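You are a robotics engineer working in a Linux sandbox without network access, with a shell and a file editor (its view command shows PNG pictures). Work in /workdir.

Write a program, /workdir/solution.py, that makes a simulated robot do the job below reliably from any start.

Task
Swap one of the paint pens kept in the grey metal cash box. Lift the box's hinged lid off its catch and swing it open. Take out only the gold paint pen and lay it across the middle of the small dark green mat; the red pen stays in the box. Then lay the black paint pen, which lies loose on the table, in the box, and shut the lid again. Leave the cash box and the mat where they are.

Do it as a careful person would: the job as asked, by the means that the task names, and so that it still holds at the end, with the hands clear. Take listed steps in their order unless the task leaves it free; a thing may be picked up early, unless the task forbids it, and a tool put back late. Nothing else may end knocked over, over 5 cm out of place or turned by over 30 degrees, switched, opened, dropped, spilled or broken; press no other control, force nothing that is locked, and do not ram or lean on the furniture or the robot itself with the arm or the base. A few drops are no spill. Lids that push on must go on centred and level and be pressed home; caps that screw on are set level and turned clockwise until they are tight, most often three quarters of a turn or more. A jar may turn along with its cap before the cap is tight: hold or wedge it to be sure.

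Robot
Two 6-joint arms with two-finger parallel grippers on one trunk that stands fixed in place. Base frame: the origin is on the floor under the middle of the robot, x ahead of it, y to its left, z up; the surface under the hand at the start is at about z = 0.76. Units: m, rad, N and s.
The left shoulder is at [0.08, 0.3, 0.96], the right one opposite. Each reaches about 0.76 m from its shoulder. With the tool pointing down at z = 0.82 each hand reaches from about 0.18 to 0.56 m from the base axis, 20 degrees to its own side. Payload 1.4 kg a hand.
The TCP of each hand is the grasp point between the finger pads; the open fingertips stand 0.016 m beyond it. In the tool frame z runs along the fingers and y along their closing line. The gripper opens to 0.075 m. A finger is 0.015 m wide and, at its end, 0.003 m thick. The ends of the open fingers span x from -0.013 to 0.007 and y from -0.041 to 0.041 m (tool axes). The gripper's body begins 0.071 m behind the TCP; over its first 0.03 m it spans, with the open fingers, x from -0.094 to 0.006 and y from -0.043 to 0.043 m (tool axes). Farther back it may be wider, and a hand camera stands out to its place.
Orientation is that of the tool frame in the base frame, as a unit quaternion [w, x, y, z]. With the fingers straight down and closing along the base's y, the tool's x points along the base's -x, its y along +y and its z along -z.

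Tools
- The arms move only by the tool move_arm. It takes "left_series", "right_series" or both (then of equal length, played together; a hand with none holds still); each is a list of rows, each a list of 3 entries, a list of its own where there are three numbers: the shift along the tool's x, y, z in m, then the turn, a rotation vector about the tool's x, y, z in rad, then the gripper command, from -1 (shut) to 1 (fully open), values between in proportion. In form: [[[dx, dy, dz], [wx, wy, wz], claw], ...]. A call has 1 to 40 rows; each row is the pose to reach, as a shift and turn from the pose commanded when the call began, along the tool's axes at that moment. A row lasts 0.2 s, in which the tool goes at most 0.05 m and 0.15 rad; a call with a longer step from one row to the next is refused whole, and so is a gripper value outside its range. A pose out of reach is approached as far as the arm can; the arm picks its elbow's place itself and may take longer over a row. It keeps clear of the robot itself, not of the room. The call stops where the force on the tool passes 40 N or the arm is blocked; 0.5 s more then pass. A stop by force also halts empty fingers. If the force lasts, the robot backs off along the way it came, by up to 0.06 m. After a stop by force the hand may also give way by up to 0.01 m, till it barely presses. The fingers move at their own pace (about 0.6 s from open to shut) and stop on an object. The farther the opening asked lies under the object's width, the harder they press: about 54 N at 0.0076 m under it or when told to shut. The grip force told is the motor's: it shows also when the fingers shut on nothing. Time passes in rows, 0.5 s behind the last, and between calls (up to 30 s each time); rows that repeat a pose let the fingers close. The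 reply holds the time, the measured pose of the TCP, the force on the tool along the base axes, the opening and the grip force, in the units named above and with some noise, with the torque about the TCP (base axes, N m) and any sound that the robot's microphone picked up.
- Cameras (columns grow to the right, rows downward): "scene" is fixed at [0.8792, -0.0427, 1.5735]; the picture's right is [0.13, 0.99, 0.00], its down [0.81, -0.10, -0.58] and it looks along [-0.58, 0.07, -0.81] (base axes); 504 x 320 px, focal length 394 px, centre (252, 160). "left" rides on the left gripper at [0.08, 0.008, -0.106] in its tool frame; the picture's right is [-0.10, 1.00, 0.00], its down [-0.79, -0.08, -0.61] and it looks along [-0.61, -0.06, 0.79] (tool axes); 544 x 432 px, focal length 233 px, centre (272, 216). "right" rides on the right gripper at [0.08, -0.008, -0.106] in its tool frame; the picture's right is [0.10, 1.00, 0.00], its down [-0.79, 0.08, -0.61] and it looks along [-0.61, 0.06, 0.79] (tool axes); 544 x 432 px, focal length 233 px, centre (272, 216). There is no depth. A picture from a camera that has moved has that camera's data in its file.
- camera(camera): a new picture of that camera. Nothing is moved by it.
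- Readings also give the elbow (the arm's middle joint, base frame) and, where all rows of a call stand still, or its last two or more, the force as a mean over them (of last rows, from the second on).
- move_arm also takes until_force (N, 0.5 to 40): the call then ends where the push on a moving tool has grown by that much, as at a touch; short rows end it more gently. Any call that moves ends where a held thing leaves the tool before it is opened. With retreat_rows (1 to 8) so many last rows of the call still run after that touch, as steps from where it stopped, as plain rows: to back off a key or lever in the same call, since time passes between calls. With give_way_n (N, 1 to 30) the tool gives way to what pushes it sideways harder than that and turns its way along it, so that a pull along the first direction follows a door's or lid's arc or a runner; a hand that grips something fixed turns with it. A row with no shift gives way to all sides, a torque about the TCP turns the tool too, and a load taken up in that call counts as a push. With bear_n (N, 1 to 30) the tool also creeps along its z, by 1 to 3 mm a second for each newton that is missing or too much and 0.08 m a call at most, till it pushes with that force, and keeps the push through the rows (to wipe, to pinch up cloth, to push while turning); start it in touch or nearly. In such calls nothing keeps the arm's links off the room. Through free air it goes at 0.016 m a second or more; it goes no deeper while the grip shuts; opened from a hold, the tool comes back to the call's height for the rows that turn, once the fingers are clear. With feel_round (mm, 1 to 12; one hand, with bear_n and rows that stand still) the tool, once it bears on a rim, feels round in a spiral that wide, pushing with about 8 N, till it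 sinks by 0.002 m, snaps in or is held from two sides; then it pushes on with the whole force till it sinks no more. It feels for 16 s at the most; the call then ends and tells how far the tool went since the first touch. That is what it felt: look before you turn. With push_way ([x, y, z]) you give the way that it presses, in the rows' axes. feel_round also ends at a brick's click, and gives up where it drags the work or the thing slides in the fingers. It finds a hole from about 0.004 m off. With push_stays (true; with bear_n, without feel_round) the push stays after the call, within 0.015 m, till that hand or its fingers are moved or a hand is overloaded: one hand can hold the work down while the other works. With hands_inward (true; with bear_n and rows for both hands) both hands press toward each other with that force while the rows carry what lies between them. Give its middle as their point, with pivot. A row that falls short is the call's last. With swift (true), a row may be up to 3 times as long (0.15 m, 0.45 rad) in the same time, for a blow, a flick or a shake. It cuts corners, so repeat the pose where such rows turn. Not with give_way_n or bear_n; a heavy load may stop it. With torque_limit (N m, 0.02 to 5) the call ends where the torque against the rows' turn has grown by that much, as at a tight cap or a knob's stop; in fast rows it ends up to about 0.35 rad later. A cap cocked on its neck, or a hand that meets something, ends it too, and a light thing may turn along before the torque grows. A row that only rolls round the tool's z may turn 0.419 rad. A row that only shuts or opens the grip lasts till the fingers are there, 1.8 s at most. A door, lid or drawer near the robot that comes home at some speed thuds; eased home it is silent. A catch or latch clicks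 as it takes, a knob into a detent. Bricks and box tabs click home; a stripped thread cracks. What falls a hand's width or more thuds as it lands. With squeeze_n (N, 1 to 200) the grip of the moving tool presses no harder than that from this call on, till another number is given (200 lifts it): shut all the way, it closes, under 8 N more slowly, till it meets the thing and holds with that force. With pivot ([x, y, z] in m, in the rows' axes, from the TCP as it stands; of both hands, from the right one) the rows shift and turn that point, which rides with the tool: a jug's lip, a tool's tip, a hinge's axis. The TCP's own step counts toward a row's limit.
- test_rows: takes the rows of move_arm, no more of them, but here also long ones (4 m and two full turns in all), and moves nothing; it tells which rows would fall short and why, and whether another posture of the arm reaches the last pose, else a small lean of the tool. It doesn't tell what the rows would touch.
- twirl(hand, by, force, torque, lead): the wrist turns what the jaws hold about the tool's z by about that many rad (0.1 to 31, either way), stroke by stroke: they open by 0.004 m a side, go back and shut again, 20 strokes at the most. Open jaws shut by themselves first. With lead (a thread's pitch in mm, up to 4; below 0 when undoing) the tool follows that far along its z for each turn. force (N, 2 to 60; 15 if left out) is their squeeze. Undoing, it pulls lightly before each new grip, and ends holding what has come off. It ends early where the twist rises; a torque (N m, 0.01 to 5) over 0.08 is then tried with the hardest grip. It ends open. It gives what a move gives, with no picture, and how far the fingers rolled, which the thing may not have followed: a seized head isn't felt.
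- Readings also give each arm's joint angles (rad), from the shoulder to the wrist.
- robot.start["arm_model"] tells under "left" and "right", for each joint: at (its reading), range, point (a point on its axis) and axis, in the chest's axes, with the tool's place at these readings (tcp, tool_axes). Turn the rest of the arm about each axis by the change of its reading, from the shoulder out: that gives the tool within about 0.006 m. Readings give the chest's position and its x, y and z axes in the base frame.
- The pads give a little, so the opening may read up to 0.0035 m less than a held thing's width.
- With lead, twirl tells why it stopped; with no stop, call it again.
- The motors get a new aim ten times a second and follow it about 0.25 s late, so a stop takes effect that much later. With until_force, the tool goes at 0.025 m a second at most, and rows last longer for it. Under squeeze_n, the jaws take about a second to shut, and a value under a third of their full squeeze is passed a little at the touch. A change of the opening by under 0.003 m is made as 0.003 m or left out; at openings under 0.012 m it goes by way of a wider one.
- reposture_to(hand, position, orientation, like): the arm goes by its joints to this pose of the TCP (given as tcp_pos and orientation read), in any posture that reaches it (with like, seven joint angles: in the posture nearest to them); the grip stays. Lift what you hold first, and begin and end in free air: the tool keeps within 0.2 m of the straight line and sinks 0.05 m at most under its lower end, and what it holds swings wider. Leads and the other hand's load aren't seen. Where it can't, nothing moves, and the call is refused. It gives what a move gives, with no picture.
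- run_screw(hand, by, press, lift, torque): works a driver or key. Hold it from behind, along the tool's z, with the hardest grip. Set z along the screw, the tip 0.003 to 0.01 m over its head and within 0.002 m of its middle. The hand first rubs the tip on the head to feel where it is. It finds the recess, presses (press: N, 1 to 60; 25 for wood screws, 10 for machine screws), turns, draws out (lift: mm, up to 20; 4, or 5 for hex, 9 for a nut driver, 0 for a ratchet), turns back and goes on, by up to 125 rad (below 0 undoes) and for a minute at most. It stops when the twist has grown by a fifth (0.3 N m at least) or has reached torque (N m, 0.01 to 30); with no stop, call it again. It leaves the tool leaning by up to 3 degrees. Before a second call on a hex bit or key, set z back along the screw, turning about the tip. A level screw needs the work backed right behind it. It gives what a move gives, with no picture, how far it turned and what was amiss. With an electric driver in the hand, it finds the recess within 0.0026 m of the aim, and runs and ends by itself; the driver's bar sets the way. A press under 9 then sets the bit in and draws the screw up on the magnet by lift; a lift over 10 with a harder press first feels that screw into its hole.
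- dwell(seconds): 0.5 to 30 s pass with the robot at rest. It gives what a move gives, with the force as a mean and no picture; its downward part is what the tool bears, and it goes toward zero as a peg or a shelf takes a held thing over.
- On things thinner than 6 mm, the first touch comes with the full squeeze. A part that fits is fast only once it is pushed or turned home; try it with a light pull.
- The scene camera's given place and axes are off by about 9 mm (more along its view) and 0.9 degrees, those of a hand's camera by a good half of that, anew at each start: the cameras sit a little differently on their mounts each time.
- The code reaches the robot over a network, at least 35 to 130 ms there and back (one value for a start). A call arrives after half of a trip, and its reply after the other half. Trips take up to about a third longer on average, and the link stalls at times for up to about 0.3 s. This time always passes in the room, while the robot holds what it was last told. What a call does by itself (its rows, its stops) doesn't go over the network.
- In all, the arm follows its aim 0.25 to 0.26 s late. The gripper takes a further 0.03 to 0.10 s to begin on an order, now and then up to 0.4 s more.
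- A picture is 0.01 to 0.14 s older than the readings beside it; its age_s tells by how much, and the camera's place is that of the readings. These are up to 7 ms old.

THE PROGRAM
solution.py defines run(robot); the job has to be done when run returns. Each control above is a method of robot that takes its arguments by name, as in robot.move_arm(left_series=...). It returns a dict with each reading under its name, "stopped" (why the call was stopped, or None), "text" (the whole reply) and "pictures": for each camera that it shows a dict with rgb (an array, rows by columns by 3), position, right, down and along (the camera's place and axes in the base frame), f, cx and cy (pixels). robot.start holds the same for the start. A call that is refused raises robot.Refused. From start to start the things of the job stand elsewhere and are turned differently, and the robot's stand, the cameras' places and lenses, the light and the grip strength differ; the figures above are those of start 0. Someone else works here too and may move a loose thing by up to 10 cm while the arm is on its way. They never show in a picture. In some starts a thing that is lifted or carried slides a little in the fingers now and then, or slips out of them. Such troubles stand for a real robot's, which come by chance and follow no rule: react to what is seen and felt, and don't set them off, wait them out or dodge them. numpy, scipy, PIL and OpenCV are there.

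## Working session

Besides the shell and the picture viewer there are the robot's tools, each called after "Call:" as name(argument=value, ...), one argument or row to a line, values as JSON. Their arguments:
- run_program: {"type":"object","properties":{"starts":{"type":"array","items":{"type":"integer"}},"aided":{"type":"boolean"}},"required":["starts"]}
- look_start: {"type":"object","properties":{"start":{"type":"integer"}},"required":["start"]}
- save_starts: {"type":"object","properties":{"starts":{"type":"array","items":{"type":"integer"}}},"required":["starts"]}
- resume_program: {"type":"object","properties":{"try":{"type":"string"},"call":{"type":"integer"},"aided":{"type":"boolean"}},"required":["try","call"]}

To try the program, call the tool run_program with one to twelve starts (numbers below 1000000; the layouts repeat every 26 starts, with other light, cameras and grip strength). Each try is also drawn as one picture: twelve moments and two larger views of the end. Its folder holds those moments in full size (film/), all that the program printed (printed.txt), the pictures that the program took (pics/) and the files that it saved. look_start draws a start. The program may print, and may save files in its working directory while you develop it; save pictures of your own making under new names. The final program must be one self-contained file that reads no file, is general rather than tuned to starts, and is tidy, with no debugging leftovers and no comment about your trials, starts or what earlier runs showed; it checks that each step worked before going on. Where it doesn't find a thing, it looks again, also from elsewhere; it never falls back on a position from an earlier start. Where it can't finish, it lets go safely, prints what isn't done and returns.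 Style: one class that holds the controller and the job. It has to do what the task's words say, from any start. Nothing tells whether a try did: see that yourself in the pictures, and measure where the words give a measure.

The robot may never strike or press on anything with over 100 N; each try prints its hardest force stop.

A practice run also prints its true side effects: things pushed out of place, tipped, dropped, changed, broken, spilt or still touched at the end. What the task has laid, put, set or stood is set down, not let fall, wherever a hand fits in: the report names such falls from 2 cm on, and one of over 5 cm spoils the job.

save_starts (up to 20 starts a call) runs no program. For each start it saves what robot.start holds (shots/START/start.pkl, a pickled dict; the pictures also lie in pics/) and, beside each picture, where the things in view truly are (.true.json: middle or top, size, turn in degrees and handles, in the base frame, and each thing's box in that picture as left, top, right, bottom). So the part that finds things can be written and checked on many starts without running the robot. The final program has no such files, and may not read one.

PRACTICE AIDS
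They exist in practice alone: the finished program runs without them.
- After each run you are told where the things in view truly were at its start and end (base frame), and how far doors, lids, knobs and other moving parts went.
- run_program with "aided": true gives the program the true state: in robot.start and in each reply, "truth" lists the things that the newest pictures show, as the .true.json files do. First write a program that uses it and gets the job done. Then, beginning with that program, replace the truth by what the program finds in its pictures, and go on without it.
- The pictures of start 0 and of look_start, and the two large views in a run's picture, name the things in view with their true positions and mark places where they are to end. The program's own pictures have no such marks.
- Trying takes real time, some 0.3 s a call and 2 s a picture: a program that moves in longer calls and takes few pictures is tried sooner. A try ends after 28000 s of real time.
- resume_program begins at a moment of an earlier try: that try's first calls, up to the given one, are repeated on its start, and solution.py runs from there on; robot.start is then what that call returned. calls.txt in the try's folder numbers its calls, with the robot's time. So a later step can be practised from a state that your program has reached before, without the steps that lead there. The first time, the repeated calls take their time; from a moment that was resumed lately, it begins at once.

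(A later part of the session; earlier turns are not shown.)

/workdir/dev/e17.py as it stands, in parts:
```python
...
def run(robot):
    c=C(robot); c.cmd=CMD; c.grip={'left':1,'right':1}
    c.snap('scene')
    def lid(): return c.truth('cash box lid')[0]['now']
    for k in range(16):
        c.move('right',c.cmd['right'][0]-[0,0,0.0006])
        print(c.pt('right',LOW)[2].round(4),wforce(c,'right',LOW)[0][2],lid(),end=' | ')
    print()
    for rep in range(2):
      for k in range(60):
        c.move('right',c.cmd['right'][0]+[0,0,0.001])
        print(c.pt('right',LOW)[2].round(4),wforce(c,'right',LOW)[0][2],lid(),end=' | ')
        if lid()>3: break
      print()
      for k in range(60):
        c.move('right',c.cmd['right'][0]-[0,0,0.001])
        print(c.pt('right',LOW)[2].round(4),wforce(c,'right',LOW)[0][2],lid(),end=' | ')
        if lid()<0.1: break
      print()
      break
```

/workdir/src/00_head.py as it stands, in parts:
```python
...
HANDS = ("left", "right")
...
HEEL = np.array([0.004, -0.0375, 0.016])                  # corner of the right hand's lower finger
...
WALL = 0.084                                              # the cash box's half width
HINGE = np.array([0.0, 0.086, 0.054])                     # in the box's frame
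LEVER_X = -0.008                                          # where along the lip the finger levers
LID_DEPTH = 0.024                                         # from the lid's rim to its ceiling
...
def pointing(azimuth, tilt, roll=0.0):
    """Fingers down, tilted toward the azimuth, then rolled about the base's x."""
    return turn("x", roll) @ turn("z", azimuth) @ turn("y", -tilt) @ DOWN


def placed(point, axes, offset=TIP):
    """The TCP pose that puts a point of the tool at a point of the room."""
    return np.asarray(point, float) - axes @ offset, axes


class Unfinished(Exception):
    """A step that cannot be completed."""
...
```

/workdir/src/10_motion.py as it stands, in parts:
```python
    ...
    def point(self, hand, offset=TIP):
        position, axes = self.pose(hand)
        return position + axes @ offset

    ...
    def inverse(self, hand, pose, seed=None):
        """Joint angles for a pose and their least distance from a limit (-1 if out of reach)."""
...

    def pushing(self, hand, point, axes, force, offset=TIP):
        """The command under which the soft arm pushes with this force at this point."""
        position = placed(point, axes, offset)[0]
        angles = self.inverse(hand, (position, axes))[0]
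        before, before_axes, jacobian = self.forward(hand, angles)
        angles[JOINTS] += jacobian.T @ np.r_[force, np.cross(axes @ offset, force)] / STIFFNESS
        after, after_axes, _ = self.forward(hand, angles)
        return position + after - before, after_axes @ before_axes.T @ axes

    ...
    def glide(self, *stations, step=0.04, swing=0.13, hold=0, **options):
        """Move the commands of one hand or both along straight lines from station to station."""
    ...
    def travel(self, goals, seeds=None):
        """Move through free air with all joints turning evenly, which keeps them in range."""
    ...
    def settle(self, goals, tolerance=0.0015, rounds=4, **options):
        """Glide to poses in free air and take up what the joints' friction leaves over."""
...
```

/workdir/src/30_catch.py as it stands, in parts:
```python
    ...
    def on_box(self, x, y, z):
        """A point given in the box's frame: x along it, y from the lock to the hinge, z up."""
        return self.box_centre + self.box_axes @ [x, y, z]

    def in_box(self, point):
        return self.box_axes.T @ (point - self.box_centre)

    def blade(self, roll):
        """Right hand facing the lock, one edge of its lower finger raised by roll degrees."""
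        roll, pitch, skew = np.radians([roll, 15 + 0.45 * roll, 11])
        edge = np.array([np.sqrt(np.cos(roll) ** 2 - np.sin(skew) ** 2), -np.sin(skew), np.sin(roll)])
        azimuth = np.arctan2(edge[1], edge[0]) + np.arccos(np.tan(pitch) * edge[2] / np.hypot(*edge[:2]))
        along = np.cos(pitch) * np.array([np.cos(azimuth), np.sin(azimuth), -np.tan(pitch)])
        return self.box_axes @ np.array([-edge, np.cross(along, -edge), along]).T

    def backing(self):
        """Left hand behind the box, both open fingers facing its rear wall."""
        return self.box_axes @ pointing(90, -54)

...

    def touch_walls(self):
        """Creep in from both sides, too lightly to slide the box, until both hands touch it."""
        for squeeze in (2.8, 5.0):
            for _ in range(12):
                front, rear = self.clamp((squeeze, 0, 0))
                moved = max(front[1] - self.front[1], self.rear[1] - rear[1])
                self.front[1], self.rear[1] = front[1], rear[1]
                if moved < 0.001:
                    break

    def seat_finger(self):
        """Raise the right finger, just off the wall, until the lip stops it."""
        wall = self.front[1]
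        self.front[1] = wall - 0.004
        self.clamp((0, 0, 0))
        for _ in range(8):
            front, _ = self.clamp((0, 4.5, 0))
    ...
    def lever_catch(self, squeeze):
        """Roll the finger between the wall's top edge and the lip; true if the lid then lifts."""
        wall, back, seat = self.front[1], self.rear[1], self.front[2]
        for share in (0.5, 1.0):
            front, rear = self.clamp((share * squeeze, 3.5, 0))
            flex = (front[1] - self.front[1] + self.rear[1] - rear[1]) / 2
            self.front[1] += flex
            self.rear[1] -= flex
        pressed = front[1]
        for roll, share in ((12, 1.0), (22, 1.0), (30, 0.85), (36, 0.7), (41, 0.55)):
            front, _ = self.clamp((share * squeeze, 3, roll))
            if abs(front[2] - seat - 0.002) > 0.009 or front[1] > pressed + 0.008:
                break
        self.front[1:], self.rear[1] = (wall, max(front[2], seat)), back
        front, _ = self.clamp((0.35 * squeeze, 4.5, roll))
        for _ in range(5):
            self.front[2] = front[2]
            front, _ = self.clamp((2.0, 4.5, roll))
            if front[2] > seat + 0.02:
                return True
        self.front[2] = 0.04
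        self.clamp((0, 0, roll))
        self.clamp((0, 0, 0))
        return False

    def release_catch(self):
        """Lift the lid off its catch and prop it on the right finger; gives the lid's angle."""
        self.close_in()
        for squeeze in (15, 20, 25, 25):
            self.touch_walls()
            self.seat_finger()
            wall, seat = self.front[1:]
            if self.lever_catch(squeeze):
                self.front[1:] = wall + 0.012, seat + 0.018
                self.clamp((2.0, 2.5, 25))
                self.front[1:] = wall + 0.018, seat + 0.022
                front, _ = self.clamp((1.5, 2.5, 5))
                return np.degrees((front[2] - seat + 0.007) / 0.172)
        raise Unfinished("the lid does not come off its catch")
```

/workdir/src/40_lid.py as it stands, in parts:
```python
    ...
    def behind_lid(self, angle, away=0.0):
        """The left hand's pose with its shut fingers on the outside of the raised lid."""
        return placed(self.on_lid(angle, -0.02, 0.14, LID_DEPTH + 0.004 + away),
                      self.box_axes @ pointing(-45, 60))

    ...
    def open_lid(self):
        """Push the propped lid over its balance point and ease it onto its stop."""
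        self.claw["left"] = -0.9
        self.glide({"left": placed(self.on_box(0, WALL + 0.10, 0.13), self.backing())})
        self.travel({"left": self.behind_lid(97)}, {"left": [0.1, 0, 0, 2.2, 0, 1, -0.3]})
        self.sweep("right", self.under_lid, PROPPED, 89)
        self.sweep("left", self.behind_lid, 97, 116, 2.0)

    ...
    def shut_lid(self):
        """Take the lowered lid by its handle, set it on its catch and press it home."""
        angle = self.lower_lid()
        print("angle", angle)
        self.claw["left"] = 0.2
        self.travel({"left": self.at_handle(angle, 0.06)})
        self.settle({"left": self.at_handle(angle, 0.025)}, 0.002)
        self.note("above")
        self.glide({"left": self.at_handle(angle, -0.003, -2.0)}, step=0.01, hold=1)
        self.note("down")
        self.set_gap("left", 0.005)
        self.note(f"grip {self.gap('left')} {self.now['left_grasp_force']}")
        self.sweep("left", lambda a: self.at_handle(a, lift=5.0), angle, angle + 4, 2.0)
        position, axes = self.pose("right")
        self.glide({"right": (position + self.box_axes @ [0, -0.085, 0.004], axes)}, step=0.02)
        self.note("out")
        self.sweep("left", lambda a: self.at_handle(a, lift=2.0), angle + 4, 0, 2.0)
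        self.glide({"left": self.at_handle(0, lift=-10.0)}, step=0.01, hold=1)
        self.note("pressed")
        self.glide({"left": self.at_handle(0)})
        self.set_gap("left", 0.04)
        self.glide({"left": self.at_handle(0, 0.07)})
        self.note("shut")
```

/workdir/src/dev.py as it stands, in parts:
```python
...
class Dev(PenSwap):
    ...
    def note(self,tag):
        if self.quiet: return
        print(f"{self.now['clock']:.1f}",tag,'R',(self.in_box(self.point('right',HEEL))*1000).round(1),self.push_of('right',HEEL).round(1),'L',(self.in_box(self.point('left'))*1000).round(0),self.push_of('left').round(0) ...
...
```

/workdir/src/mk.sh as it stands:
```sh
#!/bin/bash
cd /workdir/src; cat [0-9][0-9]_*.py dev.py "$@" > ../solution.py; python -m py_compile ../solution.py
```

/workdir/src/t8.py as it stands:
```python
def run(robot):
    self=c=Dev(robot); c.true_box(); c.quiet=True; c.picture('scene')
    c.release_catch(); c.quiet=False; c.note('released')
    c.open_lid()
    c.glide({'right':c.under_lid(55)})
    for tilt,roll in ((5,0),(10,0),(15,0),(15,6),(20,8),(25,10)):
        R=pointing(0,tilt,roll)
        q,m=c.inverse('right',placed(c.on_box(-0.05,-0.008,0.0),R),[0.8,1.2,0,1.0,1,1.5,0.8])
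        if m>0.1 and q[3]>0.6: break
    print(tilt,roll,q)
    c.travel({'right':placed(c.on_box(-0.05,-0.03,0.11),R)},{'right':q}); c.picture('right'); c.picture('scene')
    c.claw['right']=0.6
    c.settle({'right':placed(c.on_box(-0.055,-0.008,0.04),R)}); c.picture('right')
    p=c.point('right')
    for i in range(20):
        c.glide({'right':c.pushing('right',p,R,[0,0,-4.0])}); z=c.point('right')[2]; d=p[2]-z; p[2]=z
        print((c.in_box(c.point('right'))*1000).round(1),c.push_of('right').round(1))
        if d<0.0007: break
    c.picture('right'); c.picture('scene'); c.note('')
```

```bash
cd /workdir/src; python - <<'E'
s=open('30_catch.py').read()
a=s.index('    def backing'); b=s.index('    def touch_walls')
s=s[:a]+'''    def backing(self, point):
        """Left hand behind the box, its open fingers as square to the rear wall as reach allows."""
        poses = [placed(self.on_box(*point), self.box_axes @ pointing(90 + yaw, -54))
                 for yaw in range(0, 25, 4)]
        return self.reachable("left", poses, BEHIND_BOX)

    def clamp(self, *stages):
        """Squeeze the box between the hands, by stages of (squeeze, lift, roll); gives the contacts."""
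        backing = self.backing(self.rear)[1]
        self.glide(*[{"right": self.pushing("right", self.on_box(*self.front), self.blade(roll),
                                            self.box_axes @ [0, squeeze, lift], HEEL),
                      "left": self.pushing("left", self.on_box(*self.rear), backing,
                                           self.box_axes @ [0, -squeeze, -0.14 * squeeze])}
                     for squeeze, lift, roll in stages], step=0.012, swing=0.07)
        self.note(f"clamp {stages[-1]}")
        return self.in_box(self.point("right", HEEL)), self.in_box(self.point("left"))

    def beside_box(self, clearance, height):
        return {"right": placed(self.on_box(LEVER_X, -WALL - clearance, height), self.blade(0), HEEL),
                "left": self.backing([LEVER_X, WALL + clearance, height + 0.004])}

    def close_in(self):
        """Bring the hands to either side of the box, the right finger below the lid's lip."""
        self.claw = {hand: 1.0 for hand in HANDS}
        self.travel(self.beside_box(0.06, 0.11), {"right": BEFORE_BOX, "left": BEHIND_BOX})
        self.glide(self.beside_box(0.05, 0.04))
        self.settle(self.beside_box(0.035, 0.04), 0.003)
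        self.front = np.array([LEVER_X, -WALL - 0.035, 0.04])
        self.rear = np.array([LEVER_X, WALL + 0.035, 0.044])

'''+s[b:]
s=s.replace('''                if moved < 0.001:
                    break

    def seat''','''                if moved < 0.001:
                    break
        if abs(self.rear[1] - self.front[1] - 2 * WALL) > 0.025:
            raise Unfinished("the hands do not meet the cash box")
        shift = np.array([0, (self.front[1] + self.rear[1]) / 2, 0])
        self.box_centre = self.on_box(*shift)
        self.front, self.rear = self.front - shift, self.rear - shift

    def seat''').replace("range(12)","range(16)")
a=s.index('        pressed = front[1]'); b=s.index('        self.front[2] = 0.04')
s=s[:a]+'''        pressed = front[1]
        front, _ = self.clamp((squeeze, 3, 10), (squeeze, 3, 20))
        if abs(front[2] - seat - 0.002) < 0.009 and front[1] < pressed + 0.008:
            stages, roll = [(0.9 * squeeze, 3, 28), (0.75 * squeeze, 3, 35), (0.6 * squeeze, 3.5, 41)], 41
        else:
            stages, roll = [], 20
            self.front[2] = max(front[2], seat)
        front, _ = self.clamp(*stages, (0.3 * squeeze, 4.5, roll), (1.0, 4.5, roll))
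        self.front[1], self.rear[1] = wall, back
        for _ in range(6):
            if front[2] > seat + 0.02:
                return True
            self.front[2] = front[2]
            front, _ = self.clamp((2.0, 4.5, roll))
'''+s[b:]
s=s.replace('''                front, _ = self.clamp((1.5, 2.5, 5))
                return np.degrees((front[2] - seat + 0.007) / 0.172)''','''                self.clamp((1.5, 2.5, 5))
                return''').replace("on the right finger; gives the lid's angle.","on the right finger.")
open('30_catch.py','w').write(s)
s=open('10_motion.py').read()
s=s.replace('''    def pushing(''','''    def reachable(self, hand, poses, seed):
        """The first of these poses that the arm reaches with room to spare."""
        for pose in poses:
            angles, margin = self.inverse(hand, pose, seed)
            if margin > 0.15 and angles[ELBOW] > 0.6:
                return pose
        raise Unfinished(f"a place is out of the {hand} arm's reach")

    def pushing(''')
open('10_motion.py','w').write(s)
s=open('00_head.py').read()
s=s.replace("LEVER_X = -0.008 ","LEVER_X = -0.013 ")
s=s.replace("UP = ","""ELBOW = 3
BEFORE_BOX = [0.2, 0.8, 0, 1.9, -0.5, 0.5, 0.8]           # postures that seed the inverse kinematics
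BEHIND_BOX = [0, 1, 0, 1.4, 1, 0.7, 1.4]
BEHIND_LID = [0.1, 0, 0, 2.2, 0, 1, -0.3]
UP = """)
open('00_head.py','w').write(s)
s=open('40_lid.py').read()
s=s.replace('''        self.claw["left"] = -0.9
        self.glide({"left": placed(self.on_box(0, WALL + 0.10, 0.13), self.backing())})
        self.travel({"left": self.behind_lid(97)}, {"left": [0.1, 0, 0, 2.2, 0, 1, -0.3]})
''','''        self.glide({"left": self.backing([LEVER_X, WALL + 0.03, 0.06])},
                   {"left": self.backing([LEVER_X, WALL + 0.05, 0.12])})
        self.claw["left"] = -0.9
        self.travel({"left": self.behind_lid(97)}, {"left": BEHIND_LID})
''')
s=s.replace("angle, angle + 4, 2.0","angle, angle + 7, 2.0").replace("angle + 4, 0, 2.0","angle + 7, 0, 2.0")
open('40_lid.py','w').write(s)
E
sed -i 's/c.quiet=True; //' t8.py; sed -i "s/^        print((c.in_box.*$//" t8.py; ./mk.sh t8.py; sed -n '/def lever_catch/,$p' 30_catch.py
```

```text
    def lever_catch(self, squeeze):
        """Roll the finger between the wall's top edge and the lip; true if the lid then lifts."""
        wall, back, seat = self.front[1], self.rear[1], self.front[2]
        for share in (0.5, 1.0):
            front, rear = self.clamp((share * squeeze, 3.5, 0))
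            flex = (front[1] - self.front[1] + self.rear[1] - rear[1]) / 2
            self.front[1] += flex
            self.rear[1] -= flex
        pressed = front[1]
        front, _ = self.clamp((squeeze, 3, 10), (squeeze, 3, 20))
        if abs(front[2] - seat - 0.002) < 0.009 and front[1] < pressed + 0.008:
            stages, roll = [(0.9 * squeeze, 3, 28), (0.75 * squeeze, 3, 35), (0.6 * squeeze, 3.5, 41)], 41
        else:
            stages, roll = [], 20
            self.front[2] = max(front[2], seat)
        front, _ = self.clamp(*stages, (0.3 * squeeze, 4.5, roll), (1.0, 4.5, roll))
        self.front[1], self.rear[1] = wall, back
        for _ in range(6):
            if front[2] > seat + 0.02:
                return True
            self.front[2] = front[2]
            front, _ = self.clamp((2.0, 4.5, roll))
        self.front[2] = 0.04
        self.clamp((0, 0, roll))
        self.clamp((0, 0, 0))
        return False

    def release_catch(self):
        """Lift the lid off its catch and prop it on the right finger."""
        self.close_in()
        for squeeze in (15, 20, 25, 25):
            self.touch_walls()
            self.seat_finger()
            wall, seat = self.front[1:]
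            if self.lever_catch(squeeze):
                self.front[1:] = wall + 0.012, seat + 0.018
                self.clamp((2.0, 2.5, 25))
                self.front[1:] = wall + 0.018, seat + 0.022
                self.clamp((1.5, 2.5, 5))
                return
        raise Unfinished("the lid does not come off its catch")
```

Call:
run_program(
  starts=[18,25,10],
  aided=true,
)

```text
start 18: the program ran to its end; ended at 51 s after 40 calls; force stops 0; side effects: cash box is still touched; picture: runs/047_start18/film.png
truly, at the start (base frame, m): cash box lid middle [0.52, 0.148, 0.836], turned to -0.0 degrees (shut 0.0, open 105.0); small craft mat middle [0.393, -0.121, 0.761], turned -96.0 degrees; paint pen middle [0.386, -0.03, 0.766], turned -90.0 degrees; cash box middle [0.52, 0.15, 0.786], turned 0.0 degrees; water glass middle [0.35, -0.583, 0.813], turned -90.0 degrees; paint pen cap middle [0.333, -0.031, 0.766], turned -90.0 degrees; ribbon offcut middle [0.69, -0.317, 0.762]; tape backing middle [0.677, -0.193, 0.76], its own corners [[0.68, -0.166, 0.76], [0.653, -0.18, 0.76], [0.674, -0.219, 0.76], [0.701, -0.205, 0.76]], 100% lying open; tape backing middle [0.624, -0.086, 0.76], its own corners [[0.66, -0.066, 0.76], [0.586, -0.07, 0.76], [0.588, -0.106, 0.76], [0.663, -0.102, 0.76]], 100% lying open; paper scrap middle [0.683, -0.452, 0.761], its own corners [[0.729, -0.416, 0.76], [0.624, -0.45, 0.76], [0.636, -0.488, 0.76], [0.741, -0.454, 0.76]], 100% lying open; empty gift bag middle [0.465, -0.665, 0.861]; empty gift bag back handle middle [0.465, -0.648, 1.007], turned -88.0 degrees; packed bath pouf middle [0.696, 0.567, 0.815], turned -86.0 degrees; fern gift bow middle [0.703, 0.541, 0.986], turned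 -88.0 degrees; body mist bottle middle [0.75, 0.509, 0.855], turned -85.0 degrees; curling ribbon coil middle [0.782, 0.188, 0.772]
truly, at the end (base frame, m): cash box lid middle [0.52, 0.282, 0.894], turned to 105.0 degrees (shut 0.0, open 105.0); paint pen middle [0.49, 0.133, 0.77], turned -89.0 degrees; small craft mat middle [0.393, -0.121, 0.761], turned -96.0 degrees; paint pen middle [0.386, -0.03, 0.766], turned -90.0 degrees; cash box top [0.524, 0.152, 0.764], turned 2.0 degrees; paint pen cap middle [0.438, 0.131, 0.77], turned -89.0 degrees; paint pen cap middle [0.487, 0.15, 0.77], turned -89.0 degrees; cash box middle [0.524, 0.152, 0.786], turned 2.0 degrees; paint pen middle [0.539, 0.152, 0.77], turned -89.0 degrees; paint pen cap middle [0.333, -0.031, 0.766], turned -90.0 degrees; tape backing middle [0.624, -0.086, 0.76], its own corners [[0.66, -0.066, 0.76], [0.586, -0.07, 0.76], [0.588, -0.106, 0.76], [0.663, -0.102, 0.76]], 100% lying open; tape roll middle [0.711, 0.02, 0.769], turned -90.0 degrees; 25 dollar price card middle [0.75, 0.077, 0.761], its own corners [[0.743, 0.127, 0.76], [0.71, 0.045, 0.76], [0.757, 0.026, 0.76], [0.791, 0.108, 0.76]], 100% lying open; fern gift bow middle [0.703, 0.541, 0.986], turned -88.0 degrees; 35 dollar price card middle [0.755, 0.072, 0.762], its own corners [[0.743, 0.121, 0.761], [0.719, 0.036, 0.761], [0.768, 0.022, 0.76], [0.792, 0.107, 0.761]], 100% lying open; 50 dollar price card middle [0.76, 0.066, 0.762], its own corners [[0.744, 0.115, 0.762], [0.726, 0.028, 0.761], [0.776, 0.018, 0.76], [0.794, 0.105, 0.761]], 100% lying open
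truly, parts that move: cash box lid turns from 0 (shut) to 105 (open) degrees: -0 at the start, -0 to 105 on the way, 105 at the end
 box [0. 0.] 0.0 0
9.2 clamp (2.8, 0, 0) R [-17.6 -93.1  47.6] [0.5 1.1 0.3] L [-19.  93.  38.] [ 1. -1.  0.] lid -0.0 box [0. 0.] 0.0 0
10.0 clamp (2.8, 0, 0) R [-17.1 -85.7  47.6] [0.5 0.9 0.4] L [-19.  87.  39.] [ 1. -1.  0.] lid -0.0 box [0. 0.] 0.0 0
10.8 clamp (2.8, 0, 0) R [-16.9 -82.9  47.7] [ 0.8  2.8 -0.2] L [-17.  85.  38.] [ 1. -2.  0.] lid -0.0 box [0. 0.] 0.0 0
11.6 clamp (2.8, 0, 0) R [-16.7 -82.6  47.7] [ 0.9  3.7 -0.6] L [-16.  85.  37.] [ 1. -3. -0.] lid -0.0 box [0. 0.] 0.0 0
12.6 clamp (5.0, 0, 0) R [-16.8 -82.   47.8] [ 0.8  5.7 -0.6] L [-17.  85.  37.] [ 0. -5. -0.] lid -0.0 box [0. 0.] 0.0 0
13.6 clamp (0, 0, 0) R [-13.6 -86.3  46.2] [ 0.5  0.3 -0.3] L [-15.  85.  38.] [ 0. -1.  0.] lid -0.0 box [ 0. -1.] 0.0 0
14.9 clamp (0, 4.5, 0) R [-11.3 -85.3  53.1] [0.1 0.3 1.9] L [-15.  85.  38.] [ 1. -1.  0.] lid -0.0 box [ 0. -1.] 0.0 0
15.9 clamp (0, 4.5, 0) R [-10.4 -86.2  59.6] [0.  0.5 2.2] L [-15.  85.  38.] [ 1. -1.  0.] lid -0.0 box [ 0. -1.] 0.0 0
16.7 clamp (0, 4.5, 0) R [-10.5 -86.5  63.1] [0.  0.5 2.4] L [-15.  85.  38.] [ 1. -1.  0.] lid 0.0 box [ 0. -1.] 0.0 0
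17.5 clamp (0, 4.5, 0) R [-10.3 -86.6  63.6] [0.  0.4 2.8] L [-15.  85.  38.] [ 1. -1.  0.] lid 0.1 box [ 0. -1.] 0.0 0
18.9 clamp (7.5, 3.5, 0) R [-12.2 -83.8  63.6] [-0.1  7.9  1.9] L [-15.  83.  38.] [ 0. -7. -0.] lid 0.0 box [ 0. -1.] 0.0 0
20.1 clamp (15.0, 3.5, 0) R [-13.1 -81.7  64.5] [-0.2 14.6  2.4] L [-15.  81.  37.] [  0. -14.  -1.] lid 0.1 box [ 0. -1.] 0.0 0
21.9 clamp (15, 3, 20) R [-13.8 -67.9  76.9] [-0.2 12.5  2.4] L [-16.  79.  33.] [ -0. -13.  -0.] lid 8.0 box [ 2. -3.] 1.0 0
23.7 clamp (1.0, 4.5, 20) R [ -9.5 -71.4  91.7] [-0.1 -0.4  2.6] L [-17.  82.  35.] [ 0. -1.  2.] lid 13.5 box [ 2. -3.] 1.0 0
24.9 clamp (2.0, 2.5, 25) R [ -9.3 -71.1  81.4] [0.3 2.7 1. ] L [-16.  82.  36.] [-0. -1.  2.] lid 10.5 box [ 2. -3.] 1.0 0
26.7 clamp (1.5, 2.5, 5) R [-12.7 -64.7  91.9] [-0.2  1.2  2.9] L [-17.  82.  36.] [ 0. -1.  1.] lid 12.7 box [ 2. -3.] 1.0 0
26.7 released R [-12.7 -64.7  91.9] [-0.2  1.2  2.9] L [-17.  82.  36.] [ 0. -1.  1.] lid 12.7 box [ 2. -3.] 1.0 0
38.6 sweep right 89 R [-12.3 105.6 205.9] [ 0.1  0.7 -0.7] L [-20. 133. 188.] [ 2. -1. -0.] lid 96.8 box [4. 1.] 2.0 0
41.2 sweep left 116 R [-12.5 105.7 206.2] [ 0.2  0.9 -0.7] L [-21. 172. 168.] [-0.  0.  1.] lid 105.0 box [4. 1.] 2.0 0
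25 10 [0.8385 1.2792 0.     0.6458 0.7957 1.7814 0.8321]
50.5  R [-70.6 -56.4   6.4] [ 1.8  1.2 -5.5] L [-21. 172. 169.] [-1.  0.  1.] lid 105.0 box [4. 1.] 2.0 0

start 25: the program ran to its end; ended at 58 s after 47 calls; force stops 0; side effects: cash box is still touched; picture: runs/047_start25/film.png
truly, at the start (base frame, m): cash box lid middle [0.57, 0.048, 0.836], turned to -0.0 degrees (shut 0.0, open 105.0); paint pen middle [0.536, 0.033, 0.77], turned -90.0 degrees; small craft mat middle [0.575, -0.329, 0.761], turned 12.0 degrees; paint pen middle [0.436, -0.13, 0.766], turned -90.0 degrees; paint pen cap middle [0.383, -0.131, 0.766], turned -90.0 degrees; 25 dollar hang tag middle [0.388, 0.537, 0.76], turned 177.0 degrees; 35 dollar hang tag middle [0.445, 0.537, 0.76], turned 180.0 degrees; 50 dollar hang tag middle [0.502, 0.537, 0.76], turned -177.0 degrees; paint pen cap middle [0.484, 0.032, 0.77], turned -90.0 degrees; tape backing middle [0.674, -0.186, 0.76], its own corners [[0.71, -0.166, 0.76], [0.636, -0.17, 0.76], [0.638, -0.206, 0.76], [0.713, -0.202, 0.76]], 100% lying open; cash box middle [0.57, 0.05, 0.786], turned 0.0 degrees; tape backing middle [0.727, -0.293, 0.76], its own corners [[0.73, -0.266, 0.76], [0.703, -0.28, 0.76], [0.724, -0.319, 0.76], [0.751, -0.305, 0.76]], 100% lying open; ribbon offcut middle [0.74, -0.417, 0.762]; water glass middle [0.4, -0.683, 0.813], turned -90.0 degrees; fern gift bow middle [0.753, 0.441, 0.986], turned -88.0 degrees; fern gift bag middle [0.786, 0.451, 0.861]
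truly, at the end (base frame, m): cash box lid middle [0.567, 0.188, 0.894], turned to 105.0 degrees (shut 0.0, open 105.0); paint pen middle [0.54, 0.039, 0.77], turned -87.0 degrees; small craft mat middle [0.575, -0.329, 0.761], turned 12.0 degrees; paint pen middle [0.436, -0.13, 0.766], turned -90.0 degrees; cash box top [0.573, 0.058, 0.764], turned 3.0 degrees; paint pen cap middle [0.487, 0.036, 0.77], turned -87.0 degrees; paint pen cap middle [0.536, 0.056, 0.77], turned -87.0 degrees; cash box middle [0.573, 0.058, 0.786], turned 3.0 degrees; paint pen middle [0.589, 0.059, 0.77], turned -87.0 degrees; paint pen cap middle [0.383, -0.131, 0.766], turned -90.0 degrees; tape backing middle [0.674, -0.186, 0.76], its own corners [[0.71, -0.166, 0.76], [0.636, -0.17, 0.76], [0.638, -0.206, 0.76], [0.713, -0.202, 0.76]], 100% lying open; tape roll middle [0.761, -0.08, 0.769], turned -90.0 degrees; 25 dollar price card middle [0.8, -0.023, 0.761], its own corners [[0.793, 0.027, 0.76], [0.76, -0.055, 0.76], [0.807, -0.074, 0.76], [0.841, 0.008, 0.76]], 100% lying open; fern gift bow middle [0.753, 0.441, 0.986], turned -88.0 degrees; 35 dollar price card middle [0.805, -0.028, 0.762], its own corners [[0.793, 0.021, 0.761], [0.769, -0.064, 0.761], [0.818, -0.078, 0.76], [0.842, 0.007, 0.761]], 100% lying open; 50 dollar price card middle [0.81, -0.034, 0.762], its own corners [[0.794, 0.015, 0.762], [0.776, -0.072, 0.761], [0.826, -0.082, 0.76], [0.844, 0.005, 0.761]], 100% lying open
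truly, parts that move: cash box lid turns from 0 (shut) to 105 (open) degrees: -0 at the start, -0 to 105 on the way, 105 at the end
.4 clamp (2.8, 0, 0) R [-18.8 -77.5  48.9] [ 1.4  3.9 -1. ] L [-18.  80.  38.] [ 2. -4. -1.] lid -0.0 box [0. 0.] 0.0 0
14.3 clamp (5.0, 0, 0) R [-18.9 -76.3  49. ] [ 1.1  5.6 -1.2] L [-18.  80.  39.] [ 2. -5. -1.] lid -0.0 box [0. 0.] 0.0 0
15.1 clamp (5.0, 0, 0) R [-18.9 -76.3  49. ] [ 1.3  6.1 -1.2] L [-18.  80.  39.] [ 1. -6. -1.] lid -0.0 box [0. 0.] 0.0 0
16.0 clamp (0, 0, 0) R [-14.3 -81.2  46.8] [ 0.7  0.4 -0.3] L [-15.  80.  39.] [ 0. -0.  0.] lid -0.0 box [ 0. -2.] 0.0 0
17.2 clamp (0, 4.5, 0) R [-12.1 -80.3  51.5] [-0.1 -0.1  2.4] L [-15.  80.  39.] [-0. -0.  0.] lid -0.0 box [ 1. -2.] 0.0 0
18.0 clamp (0, 4.5, 0) R [-11.5 -80.7  57. ] [-0.3 -0.1  2.2] L [-15.  80.  39.] [-0. -1.  0.] lid -0.0 box [ 1. -2.] 0.0 0
18.7 clamp (0, 4.5, 0) R [-10.6 -81.   62.1] [-0.4 -0.1  2.2] L [-15.  80.  39.] [ 0. -1.  0.] lid -0.0 box [ 1. -2.] 0.0 0
19.5 clamp (0, 4.5, 0) R [-10.7 -81.2  64.6] [-0.5 -0.1  2.3] L [-15.  80.  39.] [ 0. -1.  0.] lid 0.1 box [ 1. -2.] 0.0 0
20.2 clamp (0, 4.5, 0) R [-10.7 -81.2  64.9] [-0.8 -0.3  2.4] L [-15.  80.  39.] [ 0. -1.  0.] lid 0.1 box [ 1. -2.] 0.0 0
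21.4 clamp (7.5, 3.5, 0) R [-13.1 -78.1  64.5] [-0.2  7.6  1.9] L [-16.  77.  39.] [ 0. -7. -1.] lid 0.1 box [ 1. -2.] 0.0 0
22.6 clamp (15.0, 3.5, 0) R [-14.  -75.1  65.3] [-0.3 14.4  2.5] L [-18.  74.  40.] [  1. -14.  -2.] lid 0.1 box [-1. -2.] 1.0 0
24.3 clamp (15, 3, 20) R [-10.7 -72.2  70. ] [ 0.6 15.7  1.1] L [-17.  73.  39.] [  1. -15.  -2.] lid 1.1 box [ 0. -2.] 2.0 0
28.1 clamp (1.0, 4.5, 41) R [ -1.9 -76.5  73.7] [-0.4  1.5  2.9] L [-13.  78.  39.] [ 1. -2. -0.] lid 2.7 box [ 1. -2.] 2.0 0
29.1 clamp (2.0, 4.5, 41) R [ -2.1 -75.1  86.3] [-1.4  1.4  3.7] L [-14.  78.  39.] [-0. -2.  0.] lid 6.8 box [ 1. -2.] 2.0 0
31.0 clamp (2.0, 2.5, 25) R [ -6.3 -74.6  89.6] [-0.7  3.6  1.9] L [-14.  78.  39.] [-0. -2.  0.] lid 8.5 box [ 0. -2.] 2.0 0
32.8 clamp (1.5, 2.5, 5) R [ -9.1 -63.3  94.7] [-0.7  2.1  1.9] L [-13.  82.  39.] [ 0. -2. -0.] lid 11.5 box [2. 2.] 2.0 0
32.8 released R [ -9.1 -63.3  94.7] [-0.7  2.1  1.9] L [-13.  82.  39.] [ 0. -2. -0.] lid 11.5 box [2. 2.] 2.0 0
44.9 sweep right 89 R [-13.6 104.2 208.4] [ 0.5  1.3 -0.8] L [-20. 133. 184.] [ 1. -1. -0.] lid 95.7 box [3. 7.] 3.0 0
47.4 sweep left 116 R [-13.7 104.5 208.5] [ 0.4  1.2 -0.9] L [-20. 173. 172.] [ 1. -1. -0.] lid 105.0 box [3. 7.] 3.0 0
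20 8 [0.6304 1.192  0.     0.7984 0.7882 1.6669 0.6373]
57.8  R [-71.1 -52.1   8.6] [ 1.6  0.5 -5.4] L [-20. 174. 171.] [ 1. -1. -0.] lid 105.0 box [3. 6.] 3.0 0

start 10: the program ran to its end; ended at 56 s after 46 calls; force stops 0; side effects: cash box is still touched; picture: runs/047_start10/film.png
truly, at the start (base frame, m): cash box lid middle [0.47, 0.048, 0.836], turned to -0.0 degrees (shut 0.0, open 105.0); small craft mat middle [0.414, -0.207, 0.761], turned -32.0 degrees; paint pen middle [0.336, -0.13, 0.766], turned -90.0 degrees; paint pen cap middle [0.283, -0.131, 0.766], turned -90.0 degrees; tape backing middle [0.574, -0.186, 0.76], its own corners [[0.61, -0.166, 0.76], [0.536, -0.17, 0.76], [0.538, -0.206, 0.76], [0.613, -0.202, 0.76]], 100% lying open; tape backing middle [0.627, -0.293, 0.76], its own corners [[0.63, -0.266, 0.76], [0.603, -0.28, 0.76], [0.624, -0.319, 0.76], [0.651, -0.305, 0.76]], 100% lying open; 50 dollar hang tag middle [0.402, 0.537, 0.76], turned -177.0 degrees; 35 dollar hang tag middle [0.345, 0.537, 0.76], turned 180.0 degrees; cash box middle [0.47, 0.05, 0.786], turned 0.0 degrees; packed bath pouf middle [0.646, 0.467, 0.815], turned -86.0 degrees; fern gift bow middle [0.653, 0.441, 0.986], turned -88.0 degrees; fern gift bag middle [0.686, 0.451, 0.861]; bottle cap middle [0.694, 0.484, 0.914], turned -83.0 degrees; shower gel bottle middle [0.694, 0.484, 0.837], turned -83.0 degrees; cellophane sleeve middle [0.724, -0.212, 0.76], its own corners [[0.84, -0.197, 0.76], [0.672, -0.108, 0.76], [0.608, -0.227, 0.76], [0.776, -0.316, 0.76]], 100% lying open; tape roll middle [0.661, -0.08, 0.769], turned -90.0 degrees
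truly, at the end (base frame, m): cash box lid middle [0.479, 0.182, 0.894], turned to 105.0 degrees (shut 0.0, open 105.0); paint pen middle [0.441, 0.035, 0.77], turned -92.0 degrees; small craft mat middle [0.414, -0.207, 0.761], turned -32.0 degrees; paint pen middle [0.336, -0.13, 0.766], turned -90.0 degrees; cash box top [0.475, 0.052, 0.764], turned -2.0 degrees; paint pen cap middle [0.388, 0.036, 0.77], turned -92.0 degrees; paint pen cap middle [0.438, 0.052, 0.77], turned -92.0 degrees; cash box middle [0.475, 0.052, 0.786], turned -2.0 degrees; paint pen middle [0.491, 0.051, 0.77], turned -92.0 degrees; paint pen cap middle [0.283, -0.131, 0.766], turned -90.0 degrees; tape roll middle [0.661, -0.08, 0.769], turned -90.0 degrees; tape backing middle [0.574, -0.186, 0.76], its own corners [[0.61, -0.166, 0.76], [0.536, -0.17, 0.76], [0.538, -0.206, 0.76], [0.613, -0.202, 0.76]], 100% lying open; fern gift bow middle [0.653, 0.441, 0.986], turned -88.0 degrees; packed bath pouf middle [0.646, 0.467, 0.815], turned -86.0 degrees; fern gift bag middle [0.686, 0.451, 0.861]; bottle cap middle [0.694, 0.484, 0.914], turned -83.0 degrees
truly, parts that move: cash box lid turns from 0 (shut) to 105 (open) degrees: -0 at the start, -0 to 105 on the way, 105 at the end
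lamp (2.8, 0, 0) R [-18.5 -84.8  45.4] [0.7 1.2 0.1] L [-16.  92.  38.] [ 0. -3. -0.] lid -0.0 box [0. 0.] 0.0 0
12.1 clamp (2.8, 0, 0) R [-18.6 -84.   45.4] [ 1.1  3.3 -0.4] L [-16.  92.  38.] [ 1. -3. -0.] lid -0.0 box [0. 0.] 0.0 0
12.9 clamp (5.0, 0, 0) R [-18.8 -83.2  45.6] [ 1.1  5.7 -0.7] L [-17.  92.  38.] [ 0. -5. -0.] lid -0.0 box [0. 0.] 0.0 0
13.9 clamp (0, 0, 0) R [-16.2 -89.4  42.6] [ 0.3 -0.7 -0.1] L [-17.  88.  38.] [ 0. -1.  0.] lid -0.0 box [ 0. -4.] 0.0 0
14.9 clamp (0, 4.5, 0) R [-14.1 -89.   47.2] [ 0.4 -0.2  3. ] L [-17.  89.  38.] [ 1. -1. -0.] lid -0.0 box [ 0. -4.] 0.0 0
15.7 clamp (0, 4.5, 0) R [-13.6 -89.6  50.8] [-0.1 -0.4  2.8] L [-17.  89.  38.] [ 1. -1. -0.] lid -0.0 box [ 0. -4.] 0.0 0
16.4 clamp (0, 4.5, 0) R [-12.8 -89.5  54.7] [-0.  -0.3  2.9] L [-17.  89.  38.] [ 1. -1. -0.] lid -0.0 box [ 0. -4.] 0.0 0
17.2 clamp (0, 4.5, 0) R [-12.  -90.5  57.7] [0.  0.2 2.8] L [-16.  89.  38.] [ 1. -1. -0.] lid 0.0 box [ 0. -4.] 0.0 0
17.9 clamp (0, 4.5, 0) R [-12.5 -89.9  57.8] [-0.3 -0.5  3.2] L [-16.  89.  38.] [ 0. -0.  0.] lid 0.0 box [ 0. -4.] 0.0 0
18.9 clamp (7.5, 3.5, 0) R [-13.8 -87.6  58. ] [0.4 8.2 2.7] L [-16.  87.  39.] [-0. -7. -1.] lid 0.0 box [ 0. -4.] 0.0 0
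19.9 clamp (15.0, 3.5, 0) R [-16.4 -84.9  58.1] [ 0.2 14.3  3.2] L [-16.  85.  37.] [ -1. -13.  -1.] lid 0.0 box [ 2. -3.] -2.0 0
21.8 clamp (15, 3, 20) R [-16.9 -81.8  58.6] [ 1.5 16.1  1.3] L [-18.  86.  35.] [  0. -15.  -1.] lid 1.5 box [ 2. -3.] -3.0 0
25.1 clamp (1.0, 4.5, 41) R [ -1.4 -72.4  77.5] [-0.7 -0.5  2.6] L [-15.  89.  33.] [-0. -1.  2.] lid 13.6 box [ 5. -2.] -2.0 0
26.1 clamp (2.0, 4.5, 41) R [ -3.9 -71.5  95.4] [-3.4 -2.3  5. ] L [-16.  88.  35.] [-0. -1.  2.] lid 18.5 box [ 5. -3.] -2.0 0
28.2 clamp (2.0, 2.5, 25) R [-11.3 -76.1  80.9] [-0.7  1.8  2.6] L [-16.  88.  35.] [-0. -1.  1.] lid 11.7 box [ 5. -3.] -2.0 0
29.9 clamp (1.5, 2.5, 5) R [-14.4 -70.3  81.4] [0.2 1.6 3.8] L [-16.  88.  35.] [-0. -1.  2.] lid 10.3 box [ 5. -3.] -2.0 0
29.9 released R [-14.4 -70.3  81.4] [0.2 1.6 3.8] L [-16.  88.  35.] [-0. -1.  2.] lid 10.3 box [ 5. -3.] -2.0 0
41.8 sweep right 89 R [-13.9 105.1 204.2] [ 0.3  1.2 -0.4] L [-20. 131. 188.] [ 0. -0.  0.] lid 96.0 box [ 5. -2.] -2.0 0
44.4 sweep left 116 R [-14.  105.2 204.3] [ 0.3  1.1 -0.4] L [-19. 172. 171.] [-1.  0.  1.] lid 105.0 box [ 5. -2.] -2.0 0
5 0 [0.7324 1.1809 0.     0.7949 1.1008 1.6291 0.7305]
56.3  R [-63.5 -48.6   5.5] [ 0.2 -0.1 -4.2] L [-20. 172. 170.] [0. 0. 1.] lid 105.0 box [ 5. -2.] -2.0 0
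```

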